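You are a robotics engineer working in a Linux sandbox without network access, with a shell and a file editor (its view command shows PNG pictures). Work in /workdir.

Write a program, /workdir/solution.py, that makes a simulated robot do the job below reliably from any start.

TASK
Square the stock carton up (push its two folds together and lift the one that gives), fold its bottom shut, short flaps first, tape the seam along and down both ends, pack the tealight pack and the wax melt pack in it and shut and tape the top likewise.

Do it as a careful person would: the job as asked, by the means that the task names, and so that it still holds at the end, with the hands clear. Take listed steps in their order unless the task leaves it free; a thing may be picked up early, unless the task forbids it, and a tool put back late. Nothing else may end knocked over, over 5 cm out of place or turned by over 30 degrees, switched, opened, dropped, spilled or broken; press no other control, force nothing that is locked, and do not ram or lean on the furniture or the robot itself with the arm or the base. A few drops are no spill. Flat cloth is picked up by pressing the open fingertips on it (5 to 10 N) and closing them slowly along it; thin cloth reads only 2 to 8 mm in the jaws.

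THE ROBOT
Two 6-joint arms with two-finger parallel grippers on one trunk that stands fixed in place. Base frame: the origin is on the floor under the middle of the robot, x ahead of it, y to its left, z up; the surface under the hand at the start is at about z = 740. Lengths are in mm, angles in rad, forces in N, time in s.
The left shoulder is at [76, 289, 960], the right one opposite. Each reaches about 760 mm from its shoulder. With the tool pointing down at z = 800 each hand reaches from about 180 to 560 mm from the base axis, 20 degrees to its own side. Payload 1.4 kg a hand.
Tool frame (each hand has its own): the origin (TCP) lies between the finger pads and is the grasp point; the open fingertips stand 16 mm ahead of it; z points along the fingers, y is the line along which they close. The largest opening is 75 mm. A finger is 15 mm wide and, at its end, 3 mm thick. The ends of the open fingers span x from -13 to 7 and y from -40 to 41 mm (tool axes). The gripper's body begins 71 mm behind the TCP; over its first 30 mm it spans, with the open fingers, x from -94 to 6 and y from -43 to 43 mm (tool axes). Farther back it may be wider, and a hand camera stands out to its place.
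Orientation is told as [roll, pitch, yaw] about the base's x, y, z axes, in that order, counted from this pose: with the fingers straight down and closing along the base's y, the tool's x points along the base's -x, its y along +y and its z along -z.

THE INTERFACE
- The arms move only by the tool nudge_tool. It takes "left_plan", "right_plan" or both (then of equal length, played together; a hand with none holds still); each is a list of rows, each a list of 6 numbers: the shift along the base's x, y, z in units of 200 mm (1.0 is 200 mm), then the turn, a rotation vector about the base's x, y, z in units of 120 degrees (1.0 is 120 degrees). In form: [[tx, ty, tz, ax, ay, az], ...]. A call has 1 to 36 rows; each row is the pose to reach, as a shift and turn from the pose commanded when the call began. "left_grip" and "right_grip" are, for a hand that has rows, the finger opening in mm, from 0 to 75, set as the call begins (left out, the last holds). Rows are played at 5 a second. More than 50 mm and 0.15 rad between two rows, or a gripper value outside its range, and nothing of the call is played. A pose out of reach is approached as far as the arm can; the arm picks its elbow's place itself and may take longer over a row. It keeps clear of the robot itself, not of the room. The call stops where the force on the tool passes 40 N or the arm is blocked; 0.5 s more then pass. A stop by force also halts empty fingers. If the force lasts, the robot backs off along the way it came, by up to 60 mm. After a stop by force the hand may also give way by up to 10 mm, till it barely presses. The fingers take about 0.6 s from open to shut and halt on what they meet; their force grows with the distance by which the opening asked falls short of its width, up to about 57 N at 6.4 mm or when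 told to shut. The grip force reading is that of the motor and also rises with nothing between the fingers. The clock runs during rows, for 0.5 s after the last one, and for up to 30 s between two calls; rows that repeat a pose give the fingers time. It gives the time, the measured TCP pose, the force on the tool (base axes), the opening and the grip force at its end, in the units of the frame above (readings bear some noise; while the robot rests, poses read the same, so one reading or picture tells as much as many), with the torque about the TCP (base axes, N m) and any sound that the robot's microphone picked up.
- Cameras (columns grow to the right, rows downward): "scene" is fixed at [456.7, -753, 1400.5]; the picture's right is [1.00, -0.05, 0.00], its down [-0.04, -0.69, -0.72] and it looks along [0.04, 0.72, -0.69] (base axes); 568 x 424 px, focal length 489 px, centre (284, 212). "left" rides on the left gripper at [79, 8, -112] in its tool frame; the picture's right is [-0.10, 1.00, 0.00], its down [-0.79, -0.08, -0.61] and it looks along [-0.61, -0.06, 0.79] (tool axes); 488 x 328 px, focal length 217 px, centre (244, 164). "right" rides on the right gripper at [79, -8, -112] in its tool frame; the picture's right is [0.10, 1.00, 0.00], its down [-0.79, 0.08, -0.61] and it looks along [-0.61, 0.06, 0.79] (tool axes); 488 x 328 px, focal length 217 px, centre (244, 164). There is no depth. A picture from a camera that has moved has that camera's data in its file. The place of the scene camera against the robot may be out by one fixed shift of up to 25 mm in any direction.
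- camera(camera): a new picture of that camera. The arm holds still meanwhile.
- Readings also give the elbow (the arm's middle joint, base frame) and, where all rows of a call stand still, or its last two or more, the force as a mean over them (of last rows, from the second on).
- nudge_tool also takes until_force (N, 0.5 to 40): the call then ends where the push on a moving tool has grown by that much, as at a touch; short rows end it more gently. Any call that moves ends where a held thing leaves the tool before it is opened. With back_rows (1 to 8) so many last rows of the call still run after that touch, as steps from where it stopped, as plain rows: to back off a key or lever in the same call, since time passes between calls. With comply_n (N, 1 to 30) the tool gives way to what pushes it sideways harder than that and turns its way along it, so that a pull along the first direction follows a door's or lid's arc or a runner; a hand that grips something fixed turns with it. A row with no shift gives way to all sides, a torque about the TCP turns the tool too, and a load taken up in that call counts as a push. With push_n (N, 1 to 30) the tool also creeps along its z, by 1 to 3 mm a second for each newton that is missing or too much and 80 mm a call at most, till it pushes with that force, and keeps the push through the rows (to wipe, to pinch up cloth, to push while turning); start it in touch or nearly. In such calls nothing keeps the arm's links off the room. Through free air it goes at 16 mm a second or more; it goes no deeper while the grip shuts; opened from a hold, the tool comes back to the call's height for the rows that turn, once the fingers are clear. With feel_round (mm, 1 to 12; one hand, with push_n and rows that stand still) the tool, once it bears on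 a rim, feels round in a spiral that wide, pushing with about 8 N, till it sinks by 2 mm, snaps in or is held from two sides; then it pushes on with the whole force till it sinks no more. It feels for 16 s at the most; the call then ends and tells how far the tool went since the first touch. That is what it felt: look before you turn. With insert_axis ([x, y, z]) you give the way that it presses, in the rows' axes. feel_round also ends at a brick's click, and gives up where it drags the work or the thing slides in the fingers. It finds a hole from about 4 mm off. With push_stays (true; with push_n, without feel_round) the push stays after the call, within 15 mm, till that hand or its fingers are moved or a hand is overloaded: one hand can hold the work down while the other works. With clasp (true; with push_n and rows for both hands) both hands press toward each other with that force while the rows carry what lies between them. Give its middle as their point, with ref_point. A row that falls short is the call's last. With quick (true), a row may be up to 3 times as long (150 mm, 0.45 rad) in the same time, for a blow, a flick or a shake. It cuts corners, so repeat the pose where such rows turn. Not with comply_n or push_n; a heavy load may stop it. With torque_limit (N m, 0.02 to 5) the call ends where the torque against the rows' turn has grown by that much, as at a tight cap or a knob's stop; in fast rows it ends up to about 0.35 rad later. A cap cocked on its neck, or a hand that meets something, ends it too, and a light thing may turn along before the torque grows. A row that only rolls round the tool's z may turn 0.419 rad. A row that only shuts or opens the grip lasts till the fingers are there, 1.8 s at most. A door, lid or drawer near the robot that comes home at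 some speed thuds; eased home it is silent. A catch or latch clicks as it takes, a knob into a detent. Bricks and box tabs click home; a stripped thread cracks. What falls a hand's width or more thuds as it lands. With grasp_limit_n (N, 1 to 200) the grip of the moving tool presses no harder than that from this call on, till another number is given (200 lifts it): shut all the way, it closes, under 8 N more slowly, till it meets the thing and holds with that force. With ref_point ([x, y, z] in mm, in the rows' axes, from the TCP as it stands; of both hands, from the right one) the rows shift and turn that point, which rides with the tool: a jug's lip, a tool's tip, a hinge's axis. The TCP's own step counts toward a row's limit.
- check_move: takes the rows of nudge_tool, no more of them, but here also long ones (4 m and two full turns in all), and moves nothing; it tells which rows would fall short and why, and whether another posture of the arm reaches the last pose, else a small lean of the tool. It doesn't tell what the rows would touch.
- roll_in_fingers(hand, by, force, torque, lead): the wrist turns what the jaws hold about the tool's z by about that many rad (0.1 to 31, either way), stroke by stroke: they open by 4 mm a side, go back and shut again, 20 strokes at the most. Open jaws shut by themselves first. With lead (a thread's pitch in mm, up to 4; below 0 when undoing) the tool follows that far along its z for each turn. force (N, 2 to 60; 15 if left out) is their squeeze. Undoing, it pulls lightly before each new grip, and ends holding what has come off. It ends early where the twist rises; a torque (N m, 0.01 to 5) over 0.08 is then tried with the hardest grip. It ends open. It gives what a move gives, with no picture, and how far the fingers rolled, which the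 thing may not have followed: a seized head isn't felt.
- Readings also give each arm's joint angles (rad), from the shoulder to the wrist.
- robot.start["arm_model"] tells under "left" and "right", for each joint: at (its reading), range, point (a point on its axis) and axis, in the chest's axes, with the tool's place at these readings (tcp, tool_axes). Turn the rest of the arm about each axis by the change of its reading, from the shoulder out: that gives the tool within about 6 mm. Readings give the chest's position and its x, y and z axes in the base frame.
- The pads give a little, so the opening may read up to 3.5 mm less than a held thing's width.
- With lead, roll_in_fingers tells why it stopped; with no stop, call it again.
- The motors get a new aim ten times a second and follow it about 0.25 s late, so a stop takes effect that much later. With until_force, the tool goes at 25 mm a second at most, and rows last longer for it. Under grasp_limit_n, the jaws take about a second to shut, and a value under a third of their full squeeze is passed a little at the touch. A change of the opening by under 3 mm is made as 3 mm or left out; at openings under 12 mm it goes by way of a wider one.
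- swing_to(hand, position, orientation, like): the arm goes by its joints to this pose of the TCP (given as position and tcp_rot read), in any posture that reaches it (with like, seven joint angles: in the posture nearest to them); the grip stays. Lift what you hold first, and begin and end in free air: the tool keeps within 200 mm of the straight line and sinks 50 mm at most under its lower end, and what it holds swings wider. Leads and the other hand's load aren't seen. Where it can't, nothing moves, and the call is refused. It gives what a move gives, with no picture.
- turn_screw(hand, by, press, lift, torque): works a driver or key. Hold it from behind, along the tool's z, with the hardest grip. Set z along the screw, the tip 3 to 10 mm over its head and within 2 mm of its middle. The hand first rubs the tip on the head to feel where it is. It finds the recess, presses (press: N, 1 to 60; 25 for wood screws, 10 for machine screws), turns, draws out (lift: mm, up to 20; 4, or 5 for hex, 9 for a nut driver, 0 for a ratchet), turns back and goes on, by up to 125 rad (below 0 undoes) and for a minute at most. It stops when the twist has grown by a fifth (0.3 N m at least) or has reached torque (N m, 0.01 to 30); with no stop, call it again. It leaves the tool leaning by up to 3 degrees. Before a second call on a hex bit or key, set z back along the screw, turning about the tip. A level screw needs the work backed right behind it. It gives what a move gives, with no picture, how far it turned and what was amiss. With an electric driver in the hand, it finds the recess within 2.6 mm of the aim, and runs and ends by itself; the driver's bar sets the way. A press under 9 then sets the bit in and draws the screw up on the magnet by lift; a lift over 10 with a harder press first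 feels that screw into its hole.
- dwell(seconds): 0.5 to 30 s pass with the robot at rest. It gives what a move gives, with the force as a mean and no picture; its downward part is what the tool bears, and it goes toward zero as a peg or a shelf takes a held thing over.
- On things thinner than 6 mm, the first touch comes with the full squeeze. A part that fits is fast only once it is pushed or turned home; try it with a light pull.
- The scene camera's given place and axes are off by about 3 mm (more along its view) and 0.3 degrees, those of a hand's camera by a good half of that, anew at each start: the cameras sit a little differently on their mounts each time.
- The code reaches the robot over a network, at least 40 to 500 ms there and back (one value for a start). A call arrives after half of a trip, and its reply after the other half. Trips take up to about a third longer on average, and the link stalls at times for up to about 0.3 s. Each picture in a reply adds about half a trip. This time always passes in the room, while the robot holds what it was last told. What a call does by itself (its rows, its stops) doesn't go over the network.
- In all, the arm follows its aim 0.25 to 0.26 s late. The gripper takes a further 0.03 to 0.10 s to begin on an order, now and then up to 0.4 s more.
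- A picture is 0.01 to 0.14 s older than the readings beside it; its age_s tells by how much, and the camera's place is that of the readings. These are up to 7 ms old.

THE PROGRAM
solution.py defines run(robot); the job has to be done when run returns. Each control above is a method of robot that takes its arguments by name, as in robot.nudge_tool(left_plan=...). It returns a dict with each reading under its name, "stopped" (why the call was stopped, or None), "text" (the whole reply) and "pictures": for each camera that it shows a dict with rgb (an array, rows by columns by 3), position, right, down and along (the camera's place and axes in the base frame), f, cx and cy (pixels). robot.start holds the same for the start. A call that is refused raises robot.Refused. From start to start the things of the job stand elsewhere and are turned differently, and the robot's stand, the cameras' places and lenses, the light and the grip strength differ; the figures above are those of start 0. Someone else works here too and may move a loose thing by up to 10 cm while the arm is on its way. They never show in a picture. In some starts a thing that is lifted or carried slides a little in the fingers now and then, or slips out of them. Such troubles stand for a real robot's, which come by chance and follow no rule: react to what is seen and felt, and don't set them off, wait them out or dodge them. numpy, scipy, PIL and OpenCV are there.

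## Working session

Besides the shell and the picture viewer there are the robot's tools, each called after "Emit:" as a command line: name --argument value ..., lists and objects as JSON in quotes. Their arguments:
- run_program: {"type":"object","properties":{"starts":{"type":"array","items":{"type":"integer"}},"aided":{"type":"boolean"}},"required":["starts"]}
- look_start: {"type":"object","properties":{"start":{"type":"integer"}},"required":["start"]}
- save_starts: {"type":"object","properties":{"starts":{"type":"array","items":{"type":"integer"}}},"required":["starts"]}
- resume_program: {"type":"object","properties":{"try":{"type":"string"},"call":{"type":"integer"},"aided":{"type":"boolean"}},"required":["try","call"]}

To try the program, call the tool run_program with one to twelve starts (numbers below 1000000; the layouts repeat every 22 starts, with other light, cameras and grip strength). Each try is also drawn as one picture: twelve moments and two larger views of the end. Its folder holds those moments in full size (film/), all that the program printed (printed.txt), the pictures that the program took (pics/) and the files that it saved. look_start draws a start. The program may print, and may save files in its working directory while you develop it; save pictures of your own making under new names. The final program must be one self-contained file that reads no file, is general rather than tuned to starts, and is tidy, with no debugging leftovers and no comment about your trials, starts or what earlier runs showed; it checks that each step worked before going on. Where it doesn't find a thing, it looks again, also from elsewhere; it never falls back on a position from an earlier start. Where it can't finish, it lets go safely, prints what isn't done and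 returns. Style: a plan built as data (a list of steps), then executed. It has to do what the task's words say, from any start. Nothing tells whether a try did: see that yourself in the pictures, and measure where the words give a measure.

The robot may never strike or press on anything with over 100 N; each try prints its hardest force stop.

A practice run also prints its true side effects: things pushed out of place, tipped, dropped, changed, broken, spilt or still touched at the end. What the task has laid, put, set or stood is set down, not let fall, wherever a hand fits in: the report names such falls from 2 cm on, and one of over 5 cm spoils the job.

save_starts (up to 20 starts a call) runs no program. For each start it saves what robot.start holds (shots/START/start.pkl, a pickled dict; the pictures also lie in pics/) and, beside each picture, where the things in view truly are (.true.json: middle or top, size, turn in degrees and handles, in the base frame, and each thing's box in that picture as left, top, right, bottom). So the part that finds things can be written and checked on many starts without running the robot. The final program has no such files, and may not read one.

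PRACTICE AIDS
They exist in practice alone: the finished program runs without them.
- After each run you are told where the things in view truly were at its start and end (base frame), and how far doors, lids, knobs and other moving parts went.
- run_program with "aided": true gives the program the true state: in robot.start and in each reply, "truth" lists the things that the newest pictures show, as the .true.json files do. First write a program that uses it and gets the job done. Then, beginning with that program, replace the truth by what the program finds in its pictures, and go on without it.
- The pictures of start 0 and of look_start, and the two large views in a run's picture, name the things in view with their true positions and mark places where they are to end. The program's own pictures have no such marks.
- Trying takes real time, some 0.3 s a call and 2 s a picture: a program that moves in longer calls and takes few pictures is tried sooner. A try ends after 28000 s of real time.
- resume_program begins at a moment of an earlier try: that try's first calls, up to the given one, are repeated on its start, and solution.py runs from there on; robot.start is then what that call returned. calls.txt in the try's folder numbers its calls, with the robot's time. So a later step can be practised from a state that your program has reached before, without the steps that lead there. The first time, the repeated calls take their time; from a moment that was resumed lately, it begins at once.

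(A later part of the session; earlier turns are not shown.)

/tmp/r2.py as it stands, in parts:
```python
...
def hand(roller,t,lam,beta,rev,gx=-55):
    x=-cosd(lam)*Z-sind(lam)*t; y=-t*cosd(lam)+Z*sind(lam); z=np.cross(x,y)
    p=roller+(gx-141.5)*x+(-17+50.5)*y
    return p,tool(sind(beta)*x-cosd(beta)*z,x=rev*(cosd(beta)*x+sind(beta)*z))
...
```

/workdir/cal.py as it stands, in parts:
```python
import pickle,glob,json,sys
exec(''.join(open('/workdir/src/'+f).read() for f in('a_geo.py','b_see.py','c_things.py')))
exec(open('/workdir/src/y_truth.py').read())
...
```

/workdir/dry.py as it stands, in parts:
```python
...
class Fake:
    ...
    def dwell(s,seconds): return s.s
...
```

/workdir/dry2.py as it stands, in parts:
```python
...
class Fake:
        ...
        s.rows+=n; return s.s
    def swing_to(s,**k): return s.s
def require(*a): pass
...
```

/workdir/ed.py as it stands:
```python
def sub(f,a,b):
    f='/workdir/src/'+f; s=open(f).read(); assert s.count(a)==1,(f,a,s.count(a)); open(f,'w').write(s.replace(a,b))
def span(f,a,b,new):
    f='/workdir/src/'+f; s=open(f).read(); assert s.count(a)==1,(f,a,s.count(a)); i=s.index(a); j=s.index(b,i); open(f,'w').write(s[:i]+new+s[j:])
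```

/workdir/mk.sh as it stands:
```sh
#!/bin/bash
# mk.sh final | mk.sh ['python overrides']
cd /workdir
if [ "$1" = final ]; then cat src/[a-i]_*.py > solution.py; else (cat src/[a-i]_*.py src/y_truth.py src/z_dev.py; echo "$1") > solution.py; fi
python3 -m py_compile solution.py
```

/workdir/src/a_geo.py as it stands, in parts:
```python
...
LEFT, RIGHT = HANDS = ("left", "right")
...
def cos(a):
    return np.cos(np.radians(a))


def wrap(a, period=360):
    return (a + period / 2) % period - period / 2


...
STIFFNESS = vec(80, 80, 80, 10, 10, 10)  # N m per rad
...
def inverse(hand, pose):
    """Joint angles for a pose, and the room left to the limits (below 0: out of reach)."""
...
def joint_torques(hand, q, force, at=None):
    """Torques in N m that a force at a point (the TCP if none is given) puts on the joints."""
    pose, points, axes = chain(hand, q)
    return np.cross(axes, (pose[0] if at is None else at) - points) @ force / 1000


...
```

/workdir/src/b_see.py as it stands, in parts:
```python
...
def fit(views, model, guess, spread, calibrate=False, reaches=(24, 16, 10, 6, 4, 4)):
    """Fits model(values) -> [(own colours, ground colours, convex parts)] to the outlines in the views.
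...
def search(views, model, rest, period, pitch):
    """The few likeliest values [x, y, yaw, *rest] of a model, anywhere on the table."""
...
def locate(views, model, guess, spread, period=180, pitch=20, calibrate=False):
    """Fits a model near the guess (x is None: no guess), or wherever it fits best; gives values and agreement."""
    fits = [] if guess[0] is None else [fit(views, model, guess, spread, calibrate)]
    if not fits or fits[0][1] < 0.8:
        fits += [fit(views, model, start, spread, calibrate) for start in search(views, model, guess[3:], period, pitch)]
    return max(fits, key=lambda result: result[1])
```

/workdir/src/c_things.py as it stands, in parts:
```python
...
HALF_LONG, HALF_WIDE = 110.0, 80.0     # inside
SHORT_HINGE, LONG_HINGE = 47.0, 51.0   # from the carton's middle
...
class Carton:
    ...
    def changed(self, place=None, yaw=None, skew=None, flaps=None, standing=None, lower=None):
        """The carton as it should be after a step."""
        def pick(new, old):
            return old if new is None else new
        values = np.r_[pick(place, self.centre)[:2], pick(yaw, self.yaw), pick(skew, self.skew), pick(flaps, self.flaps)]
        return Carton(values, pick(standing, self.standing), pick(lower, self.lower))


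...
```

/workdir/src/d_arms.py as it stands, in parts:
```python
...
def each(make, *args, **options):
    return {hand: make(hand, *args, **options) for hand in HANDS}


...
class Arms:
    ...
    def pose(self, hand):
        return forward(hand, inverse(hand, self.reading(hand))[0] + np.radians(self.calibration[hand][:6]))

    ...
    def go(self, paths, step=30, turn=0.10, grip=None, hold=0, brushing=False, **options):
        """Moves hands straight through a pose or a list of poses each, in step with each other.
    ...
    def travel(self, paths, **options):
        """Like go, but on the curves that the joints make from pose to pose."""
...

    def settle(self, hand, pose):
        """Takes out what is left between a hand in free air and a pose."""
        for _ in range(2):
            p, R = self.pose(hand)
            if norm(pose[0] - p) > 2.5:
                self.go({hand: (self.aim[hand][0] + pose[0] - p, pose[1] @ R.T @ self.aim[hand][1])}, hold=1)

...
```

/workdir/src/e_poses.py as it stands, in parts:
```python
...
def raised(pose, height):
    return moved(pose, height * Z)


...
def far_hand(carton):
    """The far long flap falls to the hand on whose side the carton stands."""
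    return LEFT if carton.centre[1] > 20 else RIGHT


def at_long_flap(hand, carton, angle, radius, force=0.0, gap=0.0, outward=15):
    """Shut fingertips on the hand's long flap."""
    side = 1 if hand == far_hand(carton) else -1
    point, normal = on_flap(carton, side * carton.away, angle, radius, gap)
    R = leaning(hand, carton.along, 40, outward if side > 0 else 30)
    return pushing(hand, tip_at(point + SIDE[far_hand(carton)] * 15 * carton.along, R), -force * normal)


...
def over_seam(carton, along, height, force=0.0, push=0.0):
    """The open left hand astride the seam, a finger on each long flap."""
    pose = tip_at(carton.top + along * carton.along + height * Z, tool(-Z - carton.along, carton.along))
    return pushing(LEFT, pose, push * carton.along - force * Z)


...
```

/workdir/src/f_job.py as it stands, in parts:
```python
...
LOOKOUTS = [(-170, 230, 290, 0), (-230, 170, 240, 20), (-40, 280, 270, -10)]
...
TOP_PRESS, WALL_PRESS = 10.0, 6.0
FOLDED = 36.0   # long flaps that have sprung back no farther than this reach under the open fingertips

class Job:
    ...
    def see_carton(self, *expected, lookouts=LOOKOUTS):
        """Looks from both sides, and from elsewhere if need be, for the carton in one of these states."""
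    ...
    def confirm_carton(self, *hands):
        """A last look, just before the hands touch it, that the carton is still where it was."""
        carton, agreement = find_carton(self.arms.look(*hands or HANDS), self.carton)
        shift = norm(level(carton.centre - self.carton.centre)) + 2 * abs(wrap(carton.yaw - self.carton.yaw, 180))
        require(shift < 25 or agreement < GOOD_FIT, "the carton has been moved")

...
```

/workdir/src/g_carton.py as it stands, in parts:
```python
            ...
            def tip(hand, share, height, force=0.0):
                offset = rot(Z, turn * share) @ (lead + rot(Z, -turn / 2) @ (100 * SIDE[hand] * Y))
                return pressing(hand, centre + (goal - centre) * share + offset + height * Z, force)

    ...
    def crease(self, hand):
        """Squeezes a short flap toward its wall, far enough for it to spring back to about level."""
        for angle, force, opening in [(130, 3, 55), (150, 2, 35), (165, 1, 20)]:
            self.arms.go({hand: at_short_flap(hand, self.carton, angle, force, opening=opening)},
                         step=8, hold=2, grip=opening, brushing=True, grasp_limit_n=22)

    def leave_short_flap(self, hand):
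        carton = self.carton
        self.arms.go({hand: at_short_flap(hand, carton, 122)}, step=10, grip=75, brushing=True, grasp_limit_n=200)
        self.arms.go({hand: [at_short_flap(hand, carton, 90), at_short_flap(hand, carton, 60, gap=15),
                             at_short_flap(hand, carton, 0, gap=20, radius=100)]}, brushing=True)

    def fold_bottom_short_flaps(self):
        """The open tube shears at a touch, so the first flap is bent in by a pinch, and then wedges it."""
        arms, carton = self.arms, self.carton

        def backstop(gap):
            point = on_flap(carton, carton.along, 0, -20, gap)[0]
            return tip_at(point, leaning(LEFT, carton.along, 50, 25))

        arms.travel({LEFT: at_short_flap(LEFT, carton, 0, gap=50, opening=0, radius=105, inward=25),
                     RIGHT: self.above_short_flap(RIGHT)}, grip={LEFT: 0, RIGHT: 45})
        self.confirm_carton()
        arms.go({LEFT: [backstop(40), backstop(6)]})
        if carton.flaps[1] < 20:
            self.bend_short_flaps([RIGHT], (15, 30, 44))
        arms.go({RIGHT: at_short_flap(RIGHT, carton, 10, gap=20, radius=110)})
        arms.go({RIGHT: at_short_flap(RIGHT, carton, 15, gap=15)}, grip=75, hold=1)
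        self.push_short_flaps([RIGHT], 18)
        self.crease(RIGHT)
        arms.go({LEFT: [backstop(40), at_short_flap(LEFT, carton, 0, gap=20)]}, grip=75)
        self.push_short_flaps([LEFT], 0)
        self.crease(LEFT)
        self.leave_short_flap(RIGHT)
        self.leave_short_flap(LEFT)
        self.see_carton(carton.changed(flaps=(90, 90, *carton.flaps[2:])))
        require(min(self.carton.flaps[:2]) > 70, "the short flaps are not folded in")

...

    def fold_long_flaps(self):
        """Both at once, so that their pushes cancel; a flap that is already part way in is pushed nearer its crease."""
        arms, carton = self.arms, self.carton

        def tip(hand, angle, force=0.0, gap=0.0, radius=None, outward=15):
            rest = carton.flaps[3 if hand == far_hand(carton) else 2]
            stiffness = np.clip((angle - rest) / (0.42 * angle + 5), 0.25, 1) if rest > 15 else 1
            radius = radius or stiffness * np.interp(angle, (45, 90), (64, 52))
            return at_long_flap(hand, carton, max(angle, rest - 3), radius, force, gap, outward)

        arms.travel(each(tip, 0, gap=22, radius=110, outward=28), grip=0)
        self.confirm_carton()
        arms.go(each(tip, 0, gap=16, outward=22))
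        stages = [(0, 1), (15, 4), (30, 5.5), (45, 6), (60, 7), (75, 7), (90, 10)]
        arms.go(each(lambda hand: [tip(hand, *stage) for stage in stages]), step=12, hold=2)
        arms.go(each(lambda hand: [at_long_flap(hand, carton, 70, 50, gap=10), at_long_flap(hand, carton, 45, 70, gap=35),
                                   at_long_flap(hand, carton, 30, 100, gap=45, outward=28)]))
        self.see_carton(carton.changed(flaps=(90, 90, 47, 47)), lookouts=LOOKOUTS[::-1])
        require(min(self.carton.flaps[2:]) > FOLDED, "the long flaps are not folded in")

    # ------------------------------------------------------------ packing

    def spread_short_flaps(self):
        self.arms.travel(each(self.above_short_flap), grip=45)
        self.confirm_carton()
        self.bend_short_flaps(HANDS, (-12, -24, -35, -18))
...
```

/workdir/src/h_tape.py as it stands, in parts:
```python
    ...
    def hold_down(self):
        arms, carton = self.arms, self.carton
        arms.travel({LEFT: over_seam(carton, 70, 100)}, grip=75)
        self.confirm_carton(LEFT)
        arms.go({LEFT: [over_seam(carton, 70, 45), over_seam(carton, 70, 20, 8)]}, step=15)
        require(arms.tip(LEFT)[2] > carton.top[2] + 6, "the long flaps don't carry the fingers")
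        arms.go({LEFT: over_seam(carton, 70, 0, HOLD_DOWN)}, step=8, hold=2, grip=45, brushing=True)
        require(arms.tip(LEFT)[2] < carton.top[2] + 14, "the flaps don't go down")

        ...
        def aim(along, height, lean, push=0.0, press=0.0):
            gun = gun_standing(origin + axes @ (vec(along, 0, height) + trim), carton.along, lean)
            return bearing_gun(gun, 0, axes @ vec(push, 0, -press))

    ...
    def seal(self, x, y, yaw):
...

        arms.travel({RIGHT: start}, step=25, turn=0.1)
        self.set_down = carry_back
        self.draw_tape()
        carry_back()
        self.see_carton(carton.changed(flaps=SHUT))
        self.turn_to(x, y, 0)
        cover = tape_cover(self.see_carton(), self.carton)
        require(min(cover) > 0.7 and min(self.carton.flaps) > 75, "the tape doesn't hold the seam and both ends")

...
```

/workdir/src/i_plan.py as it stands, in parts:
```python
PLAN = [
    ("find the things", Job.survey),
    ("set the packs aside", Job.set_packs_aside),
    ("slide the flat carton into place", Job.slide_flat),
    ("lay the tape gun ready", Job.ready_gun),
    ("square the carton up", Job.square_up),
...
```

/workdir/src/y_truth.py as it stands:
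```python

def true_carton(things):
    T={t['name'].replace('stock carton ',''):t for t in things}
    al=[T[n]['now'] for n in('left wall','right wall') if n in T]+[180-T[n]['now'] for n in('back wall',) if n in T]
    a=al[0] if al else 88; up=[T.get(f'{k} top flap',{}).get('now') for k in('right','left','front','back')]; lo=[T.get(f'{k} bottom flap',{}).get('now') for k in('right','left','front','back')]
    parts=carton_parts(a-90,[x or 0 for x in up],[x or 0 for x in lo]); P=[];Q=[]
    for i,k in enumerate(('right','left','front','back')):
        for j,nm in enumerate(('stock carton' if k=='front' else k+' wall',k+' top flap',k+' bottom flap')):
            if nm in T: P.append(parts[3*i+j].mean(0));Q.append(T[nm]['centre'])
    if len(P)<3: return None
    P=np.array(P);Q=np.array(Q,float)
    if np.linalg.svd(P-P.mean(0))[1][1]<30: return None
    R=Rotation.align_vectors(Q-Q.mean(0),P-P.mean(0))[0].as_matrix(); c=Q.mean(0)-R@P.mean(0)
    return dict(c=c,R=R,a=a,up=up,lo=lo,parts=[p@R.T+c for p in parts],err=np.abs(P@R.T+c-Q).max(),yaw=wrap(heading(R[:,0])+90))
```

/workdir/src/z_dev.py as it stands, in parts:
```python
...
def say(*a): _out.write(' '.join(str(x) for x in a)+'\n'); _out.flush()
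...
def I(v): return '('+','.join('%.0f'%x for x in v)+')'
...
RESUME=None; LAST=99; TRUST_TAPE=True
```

```bash
cd /workdir && cat > /tmp/ov.py <<'E'
ATTEMPTS=1;LAST=7;RESUME=('061_start9',7)
def fold_long(self):
    arms, carton = self.arms, self.carton
    far=far_hand(carton); near=LEFT if far==RIGHT else RIGHT
    def polar(hand):
        side=1 if hand==far else -1; C=true_carton(arms.reply['truth']); c=carton.changed(place=C['c'],yaw=wrap(C['yaw'],180)) if C else carton; o=[]
        for k in (carton,c):
            d=arms.tip(hand)-(k.centre+side*HALF_WIDE*k.away+LONG_HINGE*Z); o+=[np.degrees(np.arctan2(-side*d@k.away,d[2])),np.hypot(d@k.away,d[2]),d@k.along]
        q=inverse(hand,arms.pose(hand))[0]; t=(inverse(hand,arms.aim[hand])[0]-q)*STIFFNESS; J=np.array([joint_torques(hand,q,e,arms.tip(hand)) for e in np.eye(3)]).T
        w=1/np.sqrt(STIFFNESS)[:,None]; F=np.linalg.lstsq(J*w,t*w[:,0],rcond=None)[0]
        return hand[0]+I(o)+str(F)
    def fold_long_go(p,**k):
        arms.go(p,step=12,**k); say('     ',polar(far),polar(near))
    arms.travel(each(at_long_flap,carton,0,110,gap=22,outward=28),grip=0)
    arms.go({far:at_long_flap(far,carton,0,64,gap=16,outward=22),near:at_long_flap(near,carton,0,28,gap=16)})
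    fold_long_go({far:at_long_flap(far,carton,0,64,1),near:at_long_flap(near,carton,0,28,1)})
    for a,f in [(15,5),(30,6),(45,6),(60,7),(75,8),(90,11)]:
        fold_long_go({far:at_long_flap(far,carton,a,np.interp(a,(45,90),(64,52)),f),near:at_long_flap(near,carton,4,28,f*cos(a)*0.8)})
    fold_long_go({near:[at_long_flap(near,carton,0,28,gap=14),at_long_flap(near,carton,0,64,gap=14),at_long_flap(near,carton,0,64,1)]})
    for a,f in [(15,5),(30,6),(45,6),(60,7),(75,8),(90,11)]:
        fold_long_go({near:at_long_flap(near,carton,a,np.interp(a,(45,90),(64,52)),f)})
    arms.go(each(lambda hand: [at_long_flap(hand, carton, 70, 50, gap=10), at_long_flap(hand, carton, 45, 70, gap=35),at_long_flap(hand, carton, 30, 100, gap=45, outward=28)]))
    self.see_carton(carton.changed(flaps=(90, 90, 47, 47)), lookouts=LOOKOUTS[::-1])
PLAN[7]=('long',fold_long)
E
./mk.sh "$(cat /tmp/ov.py)"; awk '/== 8/,0' runs/061_start4/out.txt | grep -v -E 'take_gun|lay_gun|clasp|turn_to|see_carton:' | cut -c1-250 | head -64
```

```text
== 8 tape the bottom call 183 t321 real 249 cpu 17
 carton #56 conf q0.81 (513,-81,871) yaw -2 skew 2 (80,87,25,47) TRUE (505,-80,871) yaw -2 up (0,0,-100) a 88 top 1/1/-0/2 bot 97/92/48/47
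 carton #58 see_ q0.88 (491,-72,871) yaw 57 skew 3 (87,84,52,47) TRUE (483,-74,871) yaw 57 up (-0,0,-100) a 88 top 1/1/-1/2 bot 97/92/48/47
  . hold_down:1367 c195 t341 |L(422,-27,1035) e(-1,1,-1) F(2,-1,2) w75.0/0 box(483,-74)57 a88 97/92/48/47 
 carton #59 conf q0.95 (490,-74,871) yaw 57 skew -0 (82,82,48,47) TRUE (483,-74,871) yaw 57 up (-0,0,-100) a 88 top 1/1/-1/2 bot 97/92/48/47
  . hold_down:1369 c197 t344 |L(416,-25,949) e(20,-21,40) F(-4,4,7) w74.7/0 box(483,-74)57 a88 97/92/78/78 
  . hold_down:1371 c198 t348 |L(413,-20,928) e(75,-68,101) F(-0,1,25) w44.4/0 box(482,-74)57 a88 97/92/90/90 
 gun #60 q0.98 (469,-503,50) TRUE (469,-497,769) 51.0 tilt 0
  . seal:1466 c205 t369 |R(683,-188,1166) e(10,-1,-55) F(-7,-1,-4) w21.9/54 
  . draw_tape:1401 c206 t370 |R(669,-181,1108) e(0,-0,-41) F(15,-0,-2) w21.9/54 read(-142,-4,-5)-10 true(-139,1,-16)-11 tilt89 box(482,-75)57 a88 97/92/90/90 
  . draw_tape:1402 c207 t372 |R(667,-177,1077) e(-2,-0,-21) F(-5,-2,-2) w21.9/54 read(-145,2,-38)-8 true(-144,6,-43)-8 tilt91 box(482,-75)57 a88 97/92/90/90 
  . draw_tape:1403 c208 t374 |R(651,-168,1057) e(27,-29,-7) F(8,-5,-2) w21.9/54 |L(415,-21,931) e(58,-54,98) F(-7,5,24) w44.7/0 read(-120,-2,-56)-10 true(-126,2,-62)-9 tilt90 box(482,-75)57 a88 97/92/90/90 
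  . draw_tape:1408 c209 t375 |R(651,-168,1077) e(29,-29,-12) F(4,-4,-8) w21.9/54 read(-119,-3,-36)-10 true(-127,2,-44)-9 tilt90 box(482,-75)57 a88 97/92/90/90 heard: rip
  . draw_tape:1408 c210 t376 |R(650,-168,1103) e(29,-29,-11) F(-2,-3,-9) w21.9/54 read(-119,-3,-10)-10 true(-126,2,-17)-9 tilt90 box(482,-75)57 a88 97/92/90/90 heard: rip
  . draw_tape:1409 c211 t379 |R(619,-145,1141) e(4,-0,-34) F(10,-0,-2) w21.9/54 |L(414,-19,928) e(75,-67,101) F(-2,-0,26) w44.7/0 read(-102,2,21)-3 true(-101,6,14)-4 tilt90 box(482,-75)57 a88 97/92/90/90 
  . draw_tape:1410 c212 t382 |R(613,-142,1134) e(4,-2,43) F(5,-2,10) w21.9/54 read(-101,-0,13)-2 true(-99,3,11)-3 tilt90 box(482,-74)57 a88 97/92/90/90 heard: rip
  . draw_tape:1413 c213 t383 |R(582,-123,1138) e(6,-4,45) F(6,-1,6) w21.9/54 read(-83,-1,14)4 true(-83,2,11)3 tilt90 box(482,-74)57 a88 97/92/90/90 heard: rip
  . draw_tape:1413 c214 t384 |R(546,-100,1138) e(8,-4,48) F(7,-0,6) w21.9/54 read(-52,-1,14)7 true(-52,1,11)7 tilt90 box(482,-74)57 a88 97/92/90/90 heard: rip
  . draw_tape:1413 c215 t386 |R(513,-79,1139) e(10,-3,51) F(6,1,6) w21.9/54 read(-25,-2,14)10 true(-25,1,11)10 tilt89 box(482,-74)57 a88 97/92/90/90 heard: rip
  . draw_tape:1415 c216 t389 |L(410,-20,966) e(0,-1,1) F(-3,3,-4) w44.7/0 read(-24,-2,14)10 true(-27,1,11)11 tilt89 box(483,-74)57 a88 97/92/90/90 
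  . draw_tape:1416 c217 t393 |L(497,2,958) e(-2,0,-0) F(-9,2,0) w0.0/38 read(-24,-2,14)10 true(-27,1,11)11 tilt89 box(483,-74)57 a88 97/92/90/90 
  . draw_tape:1417 c218 t395 |L(498,0,933) e(1,-4,18) F(3,1,6) w0.0/38 read(-24,-2,14)10 true(-25,1,11)10 tilt89 box(483,-74)57 a88 97/92/90/90 
  . draw_tape:1418 c219 t398 |L(495,1,926) e(30,-31,118) F(-1,2,23) w0.0/37 read(-24,-2,14)10 true(-26,2,11)11 tilt89 box(482,-74)57 a88 97/92/90/90 
  . draw_tape:1420 c220 t400 |R(462,-47,1136) e(13,-4,60) F(4,0,6) w21.9/55 read(7,-6,14)18 true(3,0,11)19 tilt89 box(482,-75)57 a88 97/92/90/90 heard: rip
  . draw_tape:1420 c221 t401 |R(411,-13,1128) e(14,-1,67) F(3,1,6) w21.9/54 read(38,-6,13)27 true(32,0,11)28 tilt89 box(482,-75)57 a88 97/92/90/90 heard: rip
  . draw_tape:1420 c222 t403 |R(365,17,1116) e(13,2,67) F(3,2,6) w21.9/54 read(64,-7,12)36 true(58,-0,10)37 tilt89 box(482,-75)57 a88 97/92/90/90 heard: rip
  . draw_tape:1420 c223 t405 |R(322,42,1100) e(10,1,61) F(4,1,6) w21.9/54 read(89,-9,12)45 true(81,-2,10)46 tilt88 box(482,-75)57 a88 97/92/90/90 heard: rip
  . draw_tape:1422 c224 t406 |R(293,64,1083) e(10,1,51) F(1,-0,6) w21.9/54 read(106,-9,10)52 true(97,-1,10)53 tilt88 box(482,-75)57 a88 97/92/90/90 heard: rip
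  . draw_tape:1423 c225 t410 |R(255,90,1054) e(-3,-1,-31) F(1,-0,-0) w21.9/54 read(146,0,-13)54 true(140,3,-18)55 tilt89 box(482,-75)57 a88 97/92/90/90 
  . draw_tape:1424 c226 t412 |R(268,82,1050) e(-19,16,-28) F(-3,3,0) w21.9/54 |L(494,0,926) e(40,-34,118) F(3,-2,21) w0.0/37 read(127,-5,-14)56 true(127,3,-20)56 tilt89 box(481,-76)57 a88 97/92/90/90 heard: rip
  . draw_tape:1433 c227 t413 |R(269,83,1033) e(-19,15,-24) F(-5,2,0) w21.9/54 read(128,-3,-31)56 true(127,4,-36)56 tilt89 box(481,-76)57 a88 97/92/90/90 
  . draw_tape:1433 c228 t414 |R(268,82,1017) e(-19,14,-21) F(-5,-1,3) w21.9/54 read(128,-3,-47)56 true(127,2,-53)56 tilt90 box(481,-76)57 a88 97/92/90/90 heard: rip
  . draw_tape:1436 c229 t415 |R(286,69,1033) e(-16,9,-30) F(-4,4,-9) w21.9/54 read(128,-4,-51)47 true(126,2,-57)48 tilt89 box(481,-76)57 a88 97/92/90/90 
  . draw_tape:1436 c230 t416 |R(304,60,1047) e(-16,11,-33) F(-4,3,-10) w21.9/54 read(127,-1,-50)40 true(128,4,-58)40 tilt89 box(481,-76)57 a88 97/92/90/90 heard: snap
  . draw_tape:1439 c231 t419 |R(257,91,1144) e(-1,2,-35) F(0,-0,-8) w21.9/53 |L(495,-1,927) e(30,-33,119) F(-2,0,22) w0.0/37 read(190,2,43)38 true(187,6,35)39 tilt89 box(481,-76)57 a88 97/92/90/90 
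  . draw_tape:1441 c232 t424 |L(511,84,1023) e(0,0,-0) F(-13,-0,-5) w0.0/38 read(191,2,43)38 true(189,5,35)39 tilt89 box(482,-75)57 a88 97/92/90/90 
  . carry_back:1461 c233 t425 |R(255,92,1175) e(-1,3,-35) F(1,-1,-9) w21.9/54 read(195,3,73)37 true(194,6,64)38 tilt89 
  . carry_back:1462 c234 t431 |R(682,-191,1165) e(10,-5,-56) F(-8,0,-6) w21.9/54 read(-162,-9,51)-9 true(-159,1,44)-11 tilt87 
 gun #61 q1.00 (465,-507,49) TRUE (466,-503,769) 49.0 tilt 0
 carton #63 see_ q0.92 (489,-76,871) yaw 57 skew 3 (86,88,80,92) TRUE (482,-75,870) yaw 57 up (-0,-0,-100) a 88 top 1/1/1/2 bot 97/92/90/90
 carton #65 conf q0.77 (489,-74,871) yaw 57 skew 3 (86,89,89,75) TRUE (482,-75,870) yaw 57 up (-0,-0,-100) a 88 top 1/1/1/2 bot 97/92/90/90
 carton #67 see_ q0.78 (480,-77,871) yaw 1 skew 2 (83,88,74,89) TRUE (474,-77,871) yaw 2 up (-0,-0,-100) a 88 top 1/1/-0/2 bot 97/92/90/90
 carton #69 see_ q0.78 (480,-77,871) yaw 1 skew 2 (83,87,72,89) TRUE (474,-77,871) yaw 2 up (-0,-0,-100) a 88 top 1/1/-0/2 bot 97/92/90/90
 tape [1.0, 1.0, 1.0] []
PRINT Could not tape the bottom: the tape doesn't hold the seam and both ends
  . back_off:1486 c257 t473 |R(377,-216,1094) e(-1,-1,7) F(-4,-0,-4) w15.0/0 
  . back_off:1487 c258 t475 |R(356,-232,1207) e(-4,-0,7) F(-0,1,-2) w15.0/0 
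  . back_off:1486 c259 t476 |L(379,61,1084) e(1,-1,1) F(2,0,3) w15.0/0 
  . back_off:1487 c260 t478 |L(360,82,1196) e(-2,2,-0) F(-1,-0,-2) w15.0/0 
 carton #71 see_ q0.80 (480,-77,871) yaw 1 skew 2 (82,87,69,95) TRUE (474,-77,871) yaw 2 up (-0,-0,-100) a 88 top 1/1/-0/2 bot 97/92/90/90
== 8 tape the bottom call 263 t479 real 426 cpu 21
 carton #73 conf q0.96 (484,-75,871) yaw 1 skew 5 (84,89,86,93) TRUE (474,-77,871) yaw 2 up (-0,-0,-100) a 88 top 1/1/-0/2 bot 97/92/90/90
 carton #75 see_ q0.88 (490,-74,871) yaw 57 skew 2 (85,87,81,90) TRUE (484,-73,871) yaw 57 up (0,-0,-100) a 88 top 1/1/-1/2 bot 97/92/90/90
  . hold_down:1367 c275 t499 |L(423,-28,1037) e(1,2,0) F(8,-6,4) w75.0/0 box(484,-73)57 a88 97/92/90/90 
 carton #76 conf q0.95 (475,-62,871) yaw 57 skew -0 (84,83,84,83) TRUE (484,-73,871) yaw 57 up (0,-0,-100) a 88 top 1/1/-1/2 bot 97/92/90/90
  . hold_down:1369 c277 t502 |L(410,-20,940) e(14,-14,31) F(1,-1,10) w75.0/0 box(484,-77)57 a88 97/92/90/90 
PRINT Could not tape the bottom: the long flaps don't carry the fingers
  . back_off:1486 c278 t503 |R(381,-217,1084) e(-2,-1,0) F(-3,-0,-4) w15.0/0 
  . back_off:1487 c279 t505 |R(366,-231,1201) e(-1,1,4) F(1,-0,-0) w15.0/0 
  . back_off:1486 c280 t506 |L(410,-22,943) e(0,-2,3) F(0,2,-1) w75.0/0 
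  . back_off:1487 c281 t508 |L(382,-4,1049) e(-1,-1,1) F(-5,7,-6) w75.0/0 
 carton #78 see_ q0.88 (491,-77,871) yaw 57 skew 2 (86,87,85,89) TRUE (484,-77,871) yaw 57 up (0,0,-100) a 88 top 1/1/1/2 bot 97/92/90/90
 gun #79 q0.75 (469,-506,49) TRUE (466,-503,769) 49.0 tilt 0
 gun #80 q0.76 (665,-454,-150) TRUE (598,-495,769) 10.0 tilt 0
```

Emit:
resume_program --try "061_start9" --call 121 --aided true

```text
start 9: the program ran to its end; ended at 251 s after 21 calls; force stops 0; side effects: none; picture: runs/062_start9/film.png
truly, at the start (base frame, mm): stock carton middle [473.0, -70.0, 742.0], turned -90.0 degrees; tealight pack middle [422.0, 255.0, 760.0], turned 95.0 degrees; stock carton inside top [428.0, -70.0, 823.0], turned -90.0 degrees; wax melt pack middle [617.0, 223.0, 758.0], turned -167.0 degrees; blue tape gun middle [502.0, -491.0, 769.0], turned 10.0 degrees; stock carton back bottom flap middle [382.0, -230.0, 751.0], turned to 0.0 degrees (shut 90.0, open 0.0); stock carton back wall middle [473.0, -230.0, 751.0], turned to 178.0 degrees (shut 90.0, open 0.0); stock carton back top flap middle [564.0, -230.0, 751.0], turned to 0.0 degrees (shut 90.0, open 0.0)
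truly, at the end (base frame, mm): stock carton middle [385.0, -60.0, 871.0], turned -104.0 degrees; tealight pack middle [391.0, 411.0, 760.0], turned -180.0 degrees; stock carton inside top [464.0, -81.0, 916.0], turned -104.0 degrees; wax melt pack middle [388.0, 321.0, 758.0], turned 180.0 degrees; stock carton right wall middle [437.0, -186.0, 871.0], turned to 92.0 degrees (shut 90.0, open 0.0); stock carton right bottom flap middle [445.0, -147.0, 912.0], turned to 98.1 degrees (shut 90.0, open 0.0); stock carton front bottom flap middle [392.0, -62.0, 962.0], turned to 10.0 degrees (shut 90.0, open 0.0); stock carton right top flap middle [436.0, -186.0, 784.0], turned to 0.0 degrees (shut 90.0, open 0.0); stock carton back bottom flap middle [513.0, -88.0, 946.0], turned to 53.2 degrees (shut 90.0, open 0.0); blue tape gun middle [418.0, -502.0, 769.0], turned 51.0 degrees; stock carton back wall middle [544.0, -96.0, 871.0], turned to 88.0 degrees (shut 90.0, open 0.0); stock carton front top flap middle [384.0, -60.0, 780.0], turned to -1.2 degrees (shut 90.0, open 0.0); stock carton left bottom flap middle [484.0, -9.0, 916.0], turned to 92.4 degrees (shut 90.0, open 0.0); stock carton left wall middle [492.0, 30.0, 871.0], turned to 92.0 degrees (shut 90.0, open 0.0); stock carton back top flap middle [539.0, -94.0, 780.0], turned to 7.4 degrees (shut 90.0, open 0.0); stock carton left top flap middle [492.0, 30.0, 784.0], turned to 1.0 degrees (shut 90.0, open 0.0)
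truly, parts that move: stock carton back bottom flap turns from 90 (shut) to 0 (open) degrees: 0 at the start, 0 to 90.6 on the way, 53.2 at the end; stock carton back wall turns from 90 (shut) to 0 (open) degrees: 178 at the start, 45 to 178 on the way, 88 at the end; stock carton back top flap turns from 90 (shut) to 0 (open) degrees: 0 at the start, -0.4 to 18.1 on the way, 7.4 at the end; stock carton left bottom flap turns from 90 (shut) to 0 (open) degrees: 0 at the start, -2.4 to 160.7 on the way, 92.4 at the end; stock carton left wall turns from 90 (shut) to 0 (open) degrees: 2 at the start, 2 to 135 on the way, 92 at the end; stock carton front bottom flap turns from 90 (shut) to 0 (open) degrees: 0 at the start, -0.6 to 26 on the way, 10 at the end; stock carton left top flap turns from 90 (shut) to 0 (open) degrees: 0 at the start, 0 to 2.7 on the way, 1 at the end; stock carton front top flap turns from 90 (shut) to 0 (open) degrees: 0 at the start, -2 to 2.2 on the way, -1.2 at the end
```

```bash
cd /workdir && cut -c1-200 runs/062_start9/out.txt | sed -E 's/ e\(.*box/ box/; s/ \|[LR]\([^)]*\)//'
```

```text
== 7 long call 121 t218 real 165 cpu 1
  . fold_long:1687 c122 t221 box(429,-68)1 a88 105/104/-1/0 
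  . fold_long:1688 c123 t223 box(429,-68)1 a88 100/99/1/1 
  . fold_long_go:1686 c124 t224 box(432,-70)-7 a92 98/94/6/6 
      r(-7,65,-17,-5,65,3)[-1.5  0.4 -0.2] l(-4,31,-14,-6,31,-17)[ 1.6 -1.6 -1.3]
  . fold_long_go:1686 c125 t225 box(430,-71)-8 a91 98/92/8/14 
      r(9,64,-19,9,64,3)[-4.8  0.9 -1.5] l(2,30,-12,5,31,-15)[ 4.2 -1.9 -1.7]
  . fold_long_go:1686 c126 t226 box(429,-72)-8 a91 98/92/8/24 
      r(19,63,-18,18,62,2)[-6.1  0.3 -3.1] l(2,31,-12,6,31,-15)[ 4.5 -2.  -1.8]
  . fold_long_go:1686 c127 t227 box(429,-72)-8 a91 98/92/8/41 
      r(36,61,-17,35,61,1)[-4.9  0.2 -4.3] l(1,30,-11,5,30,-14)[ 3.9 -2.2 -1.8]
  . fold_long_go:1686 c128 t228 box(429,-72)-8 a91 98/92/8/69 
      r(64,59,-17,63,58,-2)[-3.3 -0.1 -4.5] l(1,30,-11,4,30,-14)[ 3.4 -2.2 -1.8]
  . fold_long_go:1686 c129 t230 box(429,-73)-8 a90 98/92/8/84 
      r(80,59,-19,79,58,-4)[-1.4  0.6 -6.6] l(-1,30,-12,3,30,-14)[ 2.4 -2.  -1.6]
  . fold_long_go:1686 c130 t231 box(429,-73)-8 a90 98/93/9/90 
      r(89,61,-20,89,59,-6)[  1.7   2.5 -12.1] l(-8,30,-13,-3,29,-15)[ 1.4 -2.1 -1.6]
  . fold_long_go:1686 c131 t233 box(429,-73)-8 a90 98/94/8/91 
      r(89,61,-20,89,59,-6)[  1.6   2.5 -12. ] l(-0,63,-10,1,63,-11)[ 1.1 -1.8 -0.8]
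  . fold_long_go:1686 c132 t234 box(443,-74)-8 a90 98/94/10/91 
      r(89,47,-22,89,59,-6)[ -0.2   1.8 -10.7] l(22,63,-4,10,59,-2)[ 3.1 -1.6 -1. ]
  . fold_long_go:1686 c133 t235 box(452,-76)-8 a90 98/94/9/91 
      r(90,39,-23,90,60,-6)[-1.6  1.2 -9.6] l(37,49,-1,10,39,3)[ 4.3 -1.3 -1.3]
  . fold_long_go:1686 c134 t236 box(455,-76)-8 a90 98/94/11/91 
      r(91,35,-24,91,60,-6)[-2.2  1.  -9.2] l(51,42,0,13,27,4)[ 5.4 -2.2 -3.4]
  . fold_long_go:1686 c135 t237 box(455,-76)-8 a90 98/94/16/91 
      r(91,35,-24,91,60,-6)[-2.2  0.9 -9.1] l(61,39,-3,21,20,0)[ 7.  -3.9 -7.8]
  . fold_long_go:1686 c136 t238 box(456,-77)-8 a90 98/94/23/91 
      r(91,35,-24,91,60,-6)[-2.3  0.9 -9.1] l(76,33,-6,33,10,-2)[  7.2  -5.2 -11.4]
  . fold_long_go:1686 c137 t240 box(456,-77)-8 a90 98/94/26/91 
      r(92,35,-24,91,59,-5)[-2.4  0.8 -8.9] l(85,30,-7,56,4,-3)[  6.9  -7.9 -17.7]
  . fold_long:1695 c138 t243 box(465,-78)-15 a92 98/92/10/53 
  . see_carton:897 c139 t247 e(-1,3,-3) F(-7,2,-6) w0.0/42 |R(402,-227,1069) e(1,-0,2) F(4,2,2) w0.0/42 
 carton #1 see_ q0.93 (466,-71,871) yaw -15 skew -2 (86,90,45,54) TRUE (465,-78,871) yaw -15 up (-0,0,-100) a 92 top 0/1/-1/7 bot 98/92/10/53
  . clear_hands:1490 c142 t251 e(-4,5,-2) F(5,-1,3) w0.0/42 |R(330,-300,1010) e(-0,0,-0) F(1,-1,1) w0.0/42 
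== end call 142 real 198
```

```bash
cd /workdir
python3 - <<'E'
from ed import *
span('g_carton.py','    def fold_long_flaps(self):','    # ------------------------------------------------------------ packing','''    def fold_long_flaps(self):
        """One after the other, while the other hand backs the opposite wall."""
        arms, carton = self.arms, self.carton
        far = far_hand(carton)
        near = LEFT if far == RIGHT else RIGHT

        def backing(hand, force=0.0, gap=0.0, height=-8):
            return at_long_flap(hand, carton, 0, height, force, gap, outward=10)

        arms.travel(each(at_long_flap, carton, 0, 115, gap=30, outward=28), grip=0)
        self.confirm_carton()
        for hand, other, rest in ((near, far, carton.flaps[2]), (far, near, carton.flaps[3])):
            stages = [(rest, 1)] + [(angle, min(force, (angle - rest) / 2.6)) for angle, force in LONG_FOLD if angle > rest]
            arms.go({hand: [at_long_flap(hand, carton, rest, 64, gap=gap) for gap in (30, 14)],
                     other: [backing(other, gap=30, height=height) for height in (50, -8)]})
            arms.go({hand: [at_long_flap(hand, carton, angle, np.interp(angle, (45, 90), (64, 52)), force)
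                            for angle, force in stages],
                     other: [backing(other, force * cos(angle)) for angle, force in stages]}, step=12, hold=4)
            arms.go({hand: [at_long_flap(hand, carton, 70, 50, gap=10), at_long_flap(hand, carton, 45, 70, gap=35)],
                     other: [backing(other, gap=30), backing(other, gap=30, height=50)]})
        arms.go(each(at_long_flap, carton, 20, 110, gap=40, outward=28))
        self.see_carton(carton.changed(flaps=(90, 90, 48, 48)), lookouts=LOOKOUTS[::-1])
        require(min(self.carton.flaps[2:]) > FOLDED, "the long flaps are not folded in")

''')
sub('f_job.py','FOLDED = 36.0','LONG_FOLD = [(12, 4.5), (24, 6.5), (40, 6.5), (58, 6.5), (75, 7.5), (90, 10)]   # angle, force\nFOLDED = 36.0')
sub('h_tape.py','''over_seam(carton, 70, 45), over_seam(carton, 70, 20, 8)]}, step=15)
        require(arms.tip(LEFT)[2] > carton.top[2] + 6, "the long''','''over_seam(carton, 70, 50), over_seam(carton, 70, 22, 3)]}, step=15)
        require(arms.tip(LEFT)[2] > carton.top[2] + 14 or min(carton.flaps[2:]) > 65, "the long''')
sub('h_tape.py','''require(min(cover) > 0.7 and min(self.carton.flaps) > 75, "the tape doesn't hold the seam and both ends")''','''require(min(cover) > 0.7, "the tape doesn't cover the seam and both ends")''')
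sub('b_see.py','''    if not fits or fits[0][1] < 0.8:
        fits += [fit(views, model, start, spread, calibrate) for start in search(views, model, guess[3:], period, pitch)]
    return max(fits, key=lambda result: result[1])''','''    if not fits or fits[0][1] < 0.8:
        fits += [fit(views, model, start, spread, calibrate) for start in search(views, model, guess[3:], period, pitch)]
    return max(fits, key=lambda result: result[1] + 0.12 * (result is fits[0]))''')
sub('g_carton.py','''        self.crease(RIGHT)
        self.leave_short_flap(RIGHT)
        arms.travel({RIGHT: raised(at_far''','''        self.crease(RIGHT)
        arms.wait(20)
        self.leave_short_flap(RIGHT)
        arms.travel({RIGHT: raised(at_far''')
sub('d_arms.py','''    def settle(self''','''    def wait(self, seconds):
        self.reply = self.robot.dwell(seconds=seconds)

    def settle(self''')
E
sed -i 's/    def swing_to(s,\*\*k): return s.s/&\n    def dwell(s,**k): return s.s/' dry2.py; GAP=45 python3 dry2.py 9 4 2>&1 | cut -c1-200; python3 sh.py 061_start4 '79,80' 2 1.2; python3 sh.py 062_start9 '0,1' 2 1.2 n; cp v/a.png v/b.png;  python3 sh.py 061_start4 '79,80,47,48' 2 1.2
```

```text
9  5 stand_up:arms.travel(each(pinch, 0, 30, 156, 15, centre=here)) {'l tip-carton': 8, 'r tip-carton': 6, 'l fing-carton': 7, 'r fing-carton': 2}
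9  7 fold_long_flaps:arms.go({hand: [at_long_flap(hand, carton, rest, 64, gap=gap {'r reachspan': 0}
9  7 fold_long_flaps:arms.go({hand: [at_long_flap(hand, carton, 70, 50, gap=10),  {'r reachspan': 0}
9 10 stand_up:arms.travel(each(pinch, 0, 30, 156, 15, centre=here)) {'l tip-carton': 8, 'r tip-carton': 5, 'l fing-carton': 8, 'r fing-carton': 1}
9 14 sc:return pose[0] + shift, pose[1] {'r tip-carton': 10}
9 15 fold_long_flaps:arms.go({hand: [at_long_flap(hand, carton, rest, 64, gap=gap {'r cam-platform': 9}
9 15 fold_long_flaps:arms.go({hand: [at_long_flap(hand, carton, 70, 50, gap=10),  {'r cam-platform': 9}
9 calls 295 rows 2651
4  1 pull_nearer:arms.go({LEFT: path[1:] + [moved(path[-1], 60 * Z - 15 * pat {'l reachspan': 3}
4  7 fold_long_flaps:arms.go({hand: [at_long_flap(hand, carton, angle, np.interp( {'r reachspan': 2}
4 calls 310 rows 2815
```

View /workdir/v/a.png

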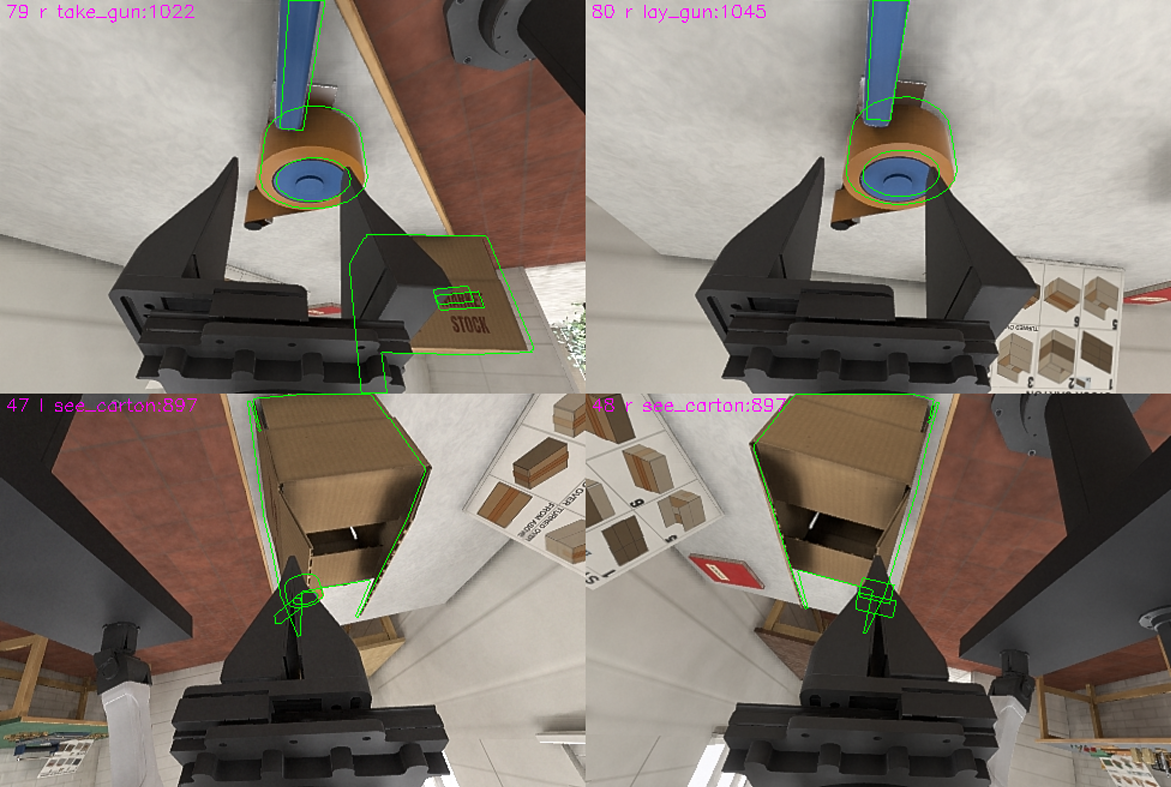

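```bash
cd /workdir && python3 - <<'E'
from ed import *
sub('g_carton.py','''        def backing(hand, force=0.0, gap=0.0, height=-8):
            return at_long_flap(hand, carton, 0, height, force, gap, outward=10)
''','''        def to_wall(hand):
            gap = 32 if hand == far else 16
            return [at_long_flap(hand, carton, 0, height, gap=gap, outward=lean) for height, lean in ((50, 25), (-8, 16))]
''')
sub('g_carton.py','''for gap in (30, 14)],
                     other: [backing(other, gap=30, height=height) for height in (50, -8)]})''','''for gap in (30, 14)], other: to_wall(other)})''')
sub('g_carton.py','''[at_long_flap(hand, carton, rest, 64, gap=gap) for gap in (30, 14)], other''','''at_long_flap(hand, carton, rest, 64, gap=14, outward=22), other''')
sub('g_carton.py','''other: [backing(other, force * cos(angle)) for angle, force in stages]}, step=12, hold=4)''','''other: [at_long_flap(other, carton, 0, -8, force * cos(angle)) for angle, force in stages]}, step=12, hold=4)''')
sub('g_carton.py','''other: [backing(other, gap=30), backing(other, gap=30, height=50)]})''','''other: to_wall(other)[::-1]})''')
E
GAP=45 python3 dry2.py 9 4 2>&1 | cut -c1-200 | grep -v stand_up;  ./mk.sh "ATTEMPTS=2;TRUST_TAPE=False;RESUME=('061_start9',7)"
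```

```text
9 14 sc:return pose[0] + shift, pose[1] {'r tip-carton': 10}
9 calls 295 rows 2644
4  1 pull_nearer:arms.go({LEFT: path[1:] + [moved(path[-1], 60 * Z - 15 * pat {'l reachspan': 3}
4 calls 310 rows 2809
```

Emit:
resume_program --try "061_start9" --call 121 --aided true

```text
start 9: the program ran to its end; ended at 984 s after 380 calls; force stops 0; side effects: none; picture: runs/063_start9/film.png
truly, at the start (base frame, mm): stock carton middle [473.0, -70.0, 742.0], turned -90.0 degrees; tealight pack middle [422.0, 255.0, 760.0], turned 95.0 degrees; stock carton inside top [428.0, -70.0, 823.0], turned -90.0 degrees; wax melt pack middle [617.0, 223.0, 758.0], turned -167.0 degrees; blue tape gun middle [502.0, -491.0, 769.0], turned 10.0 degrees; stock carton back bottom flap middle [382.0, -230.0, 751.0], turned to 0.0 degrees (shut 90.0, open 0.0); stock carton back wall middle [473.0, -230.0, 751.0], turned to 178.0 degrees (shut 90.0, open 0.0); stock carton back top flap middle [564.0, -230.0, 751.0], turned to 0.0 degrees (shut 90.0, open 0.0)
truly, at the end (base frame, mm): stock carton middle [543.0, 62.0, 792.0], turned -37.0 degrees; stock carton back top flap middle [469.0, -46.0, 867.0], turned to 53.3 degrees (shut 90.0, open 0.0); stock carton left top flap middle [440.0, 39.0, 840.0], turned to 88.8 degrees (shut 90.0, open 0.0); stock carton left wall middle [407.0, 62.0, 792.0], turned to 87.6 degrees (shut 90.0, open 0.0); stock carton back wall middle [450.0, -72.0, 792.0], turned to 92.4 degrees (shut 90.0, open 0.0); stock carton front top flap middle [523.0, 36.0, 867.0], turned to 53.1 degrees (shut 90.0, open 0.0); blue tape gun middle [500.0, -494.0, 769.0], turned 9.0 degrees; stock carton right top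 flap middle [552.0, -49.0, 834.0], turned to 97.0 degrees (shut 90.0, open 0.0); stock carton right wall middle [585.0, -72.0, 792.0], turned to 87.6 degrees (shut 90.0, open 0.0); stock carton right bottom flap middle [552.0, -49.0, 749.0], turned to 94.4 degrees (shut 90.0, open 0.0)
truly, parts that move: stock carton back bottom flap turns from 90 (shut) to 0 (open) degrees: 0 at the start, -0.2 to 90.5 on the way, 90 at the end; stock carton back wall turns from 90 (shut) to 0 (open) degrees: 178 at the start, 87.7 to 178 on the way, 92.4 at the end; stock carton back top flap turns from 90 (shut) to 0 (open) degrees: 0 at the start, -1 to 90.3 on the way, 53.3 at the end; stock carton front bottom flap turns from 90 (shut) to 0 (open) degrees: -0.6 at the start, -0.6 to 90.5 on the way, 90 at the end; stock carton left bottom flap turns from 90 (shut) to 0 (open) degrees: 104.3 at the start, 89.7 to 104.3 on the way, 89.7 at the end; stock carton right bottom flap turns from 90 (shut) to 0 (open) degrees: 104.6 at the start, 94.4 to 104.6 on the way, 94.4 at the end; stock carton left wall turns from 90 (shut) to 0 (open) degrees: 87.5 at the start, 87.5 to 92.3 on the way, 87.6 at the end; stock carton right wall turns from 90 (shut) to 0 (open) degrees: 87.5 at the start, 87.5 to 92.3 on the way, 87.6 at the end
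Could not tape the bottom: the tape doesn't cover the seam and both ends
Could not tape the top: the long flaps stand open
Could not tape the top: the roller doesn't meet the carton's end
Not done: tape the top; put the tape gun back
```

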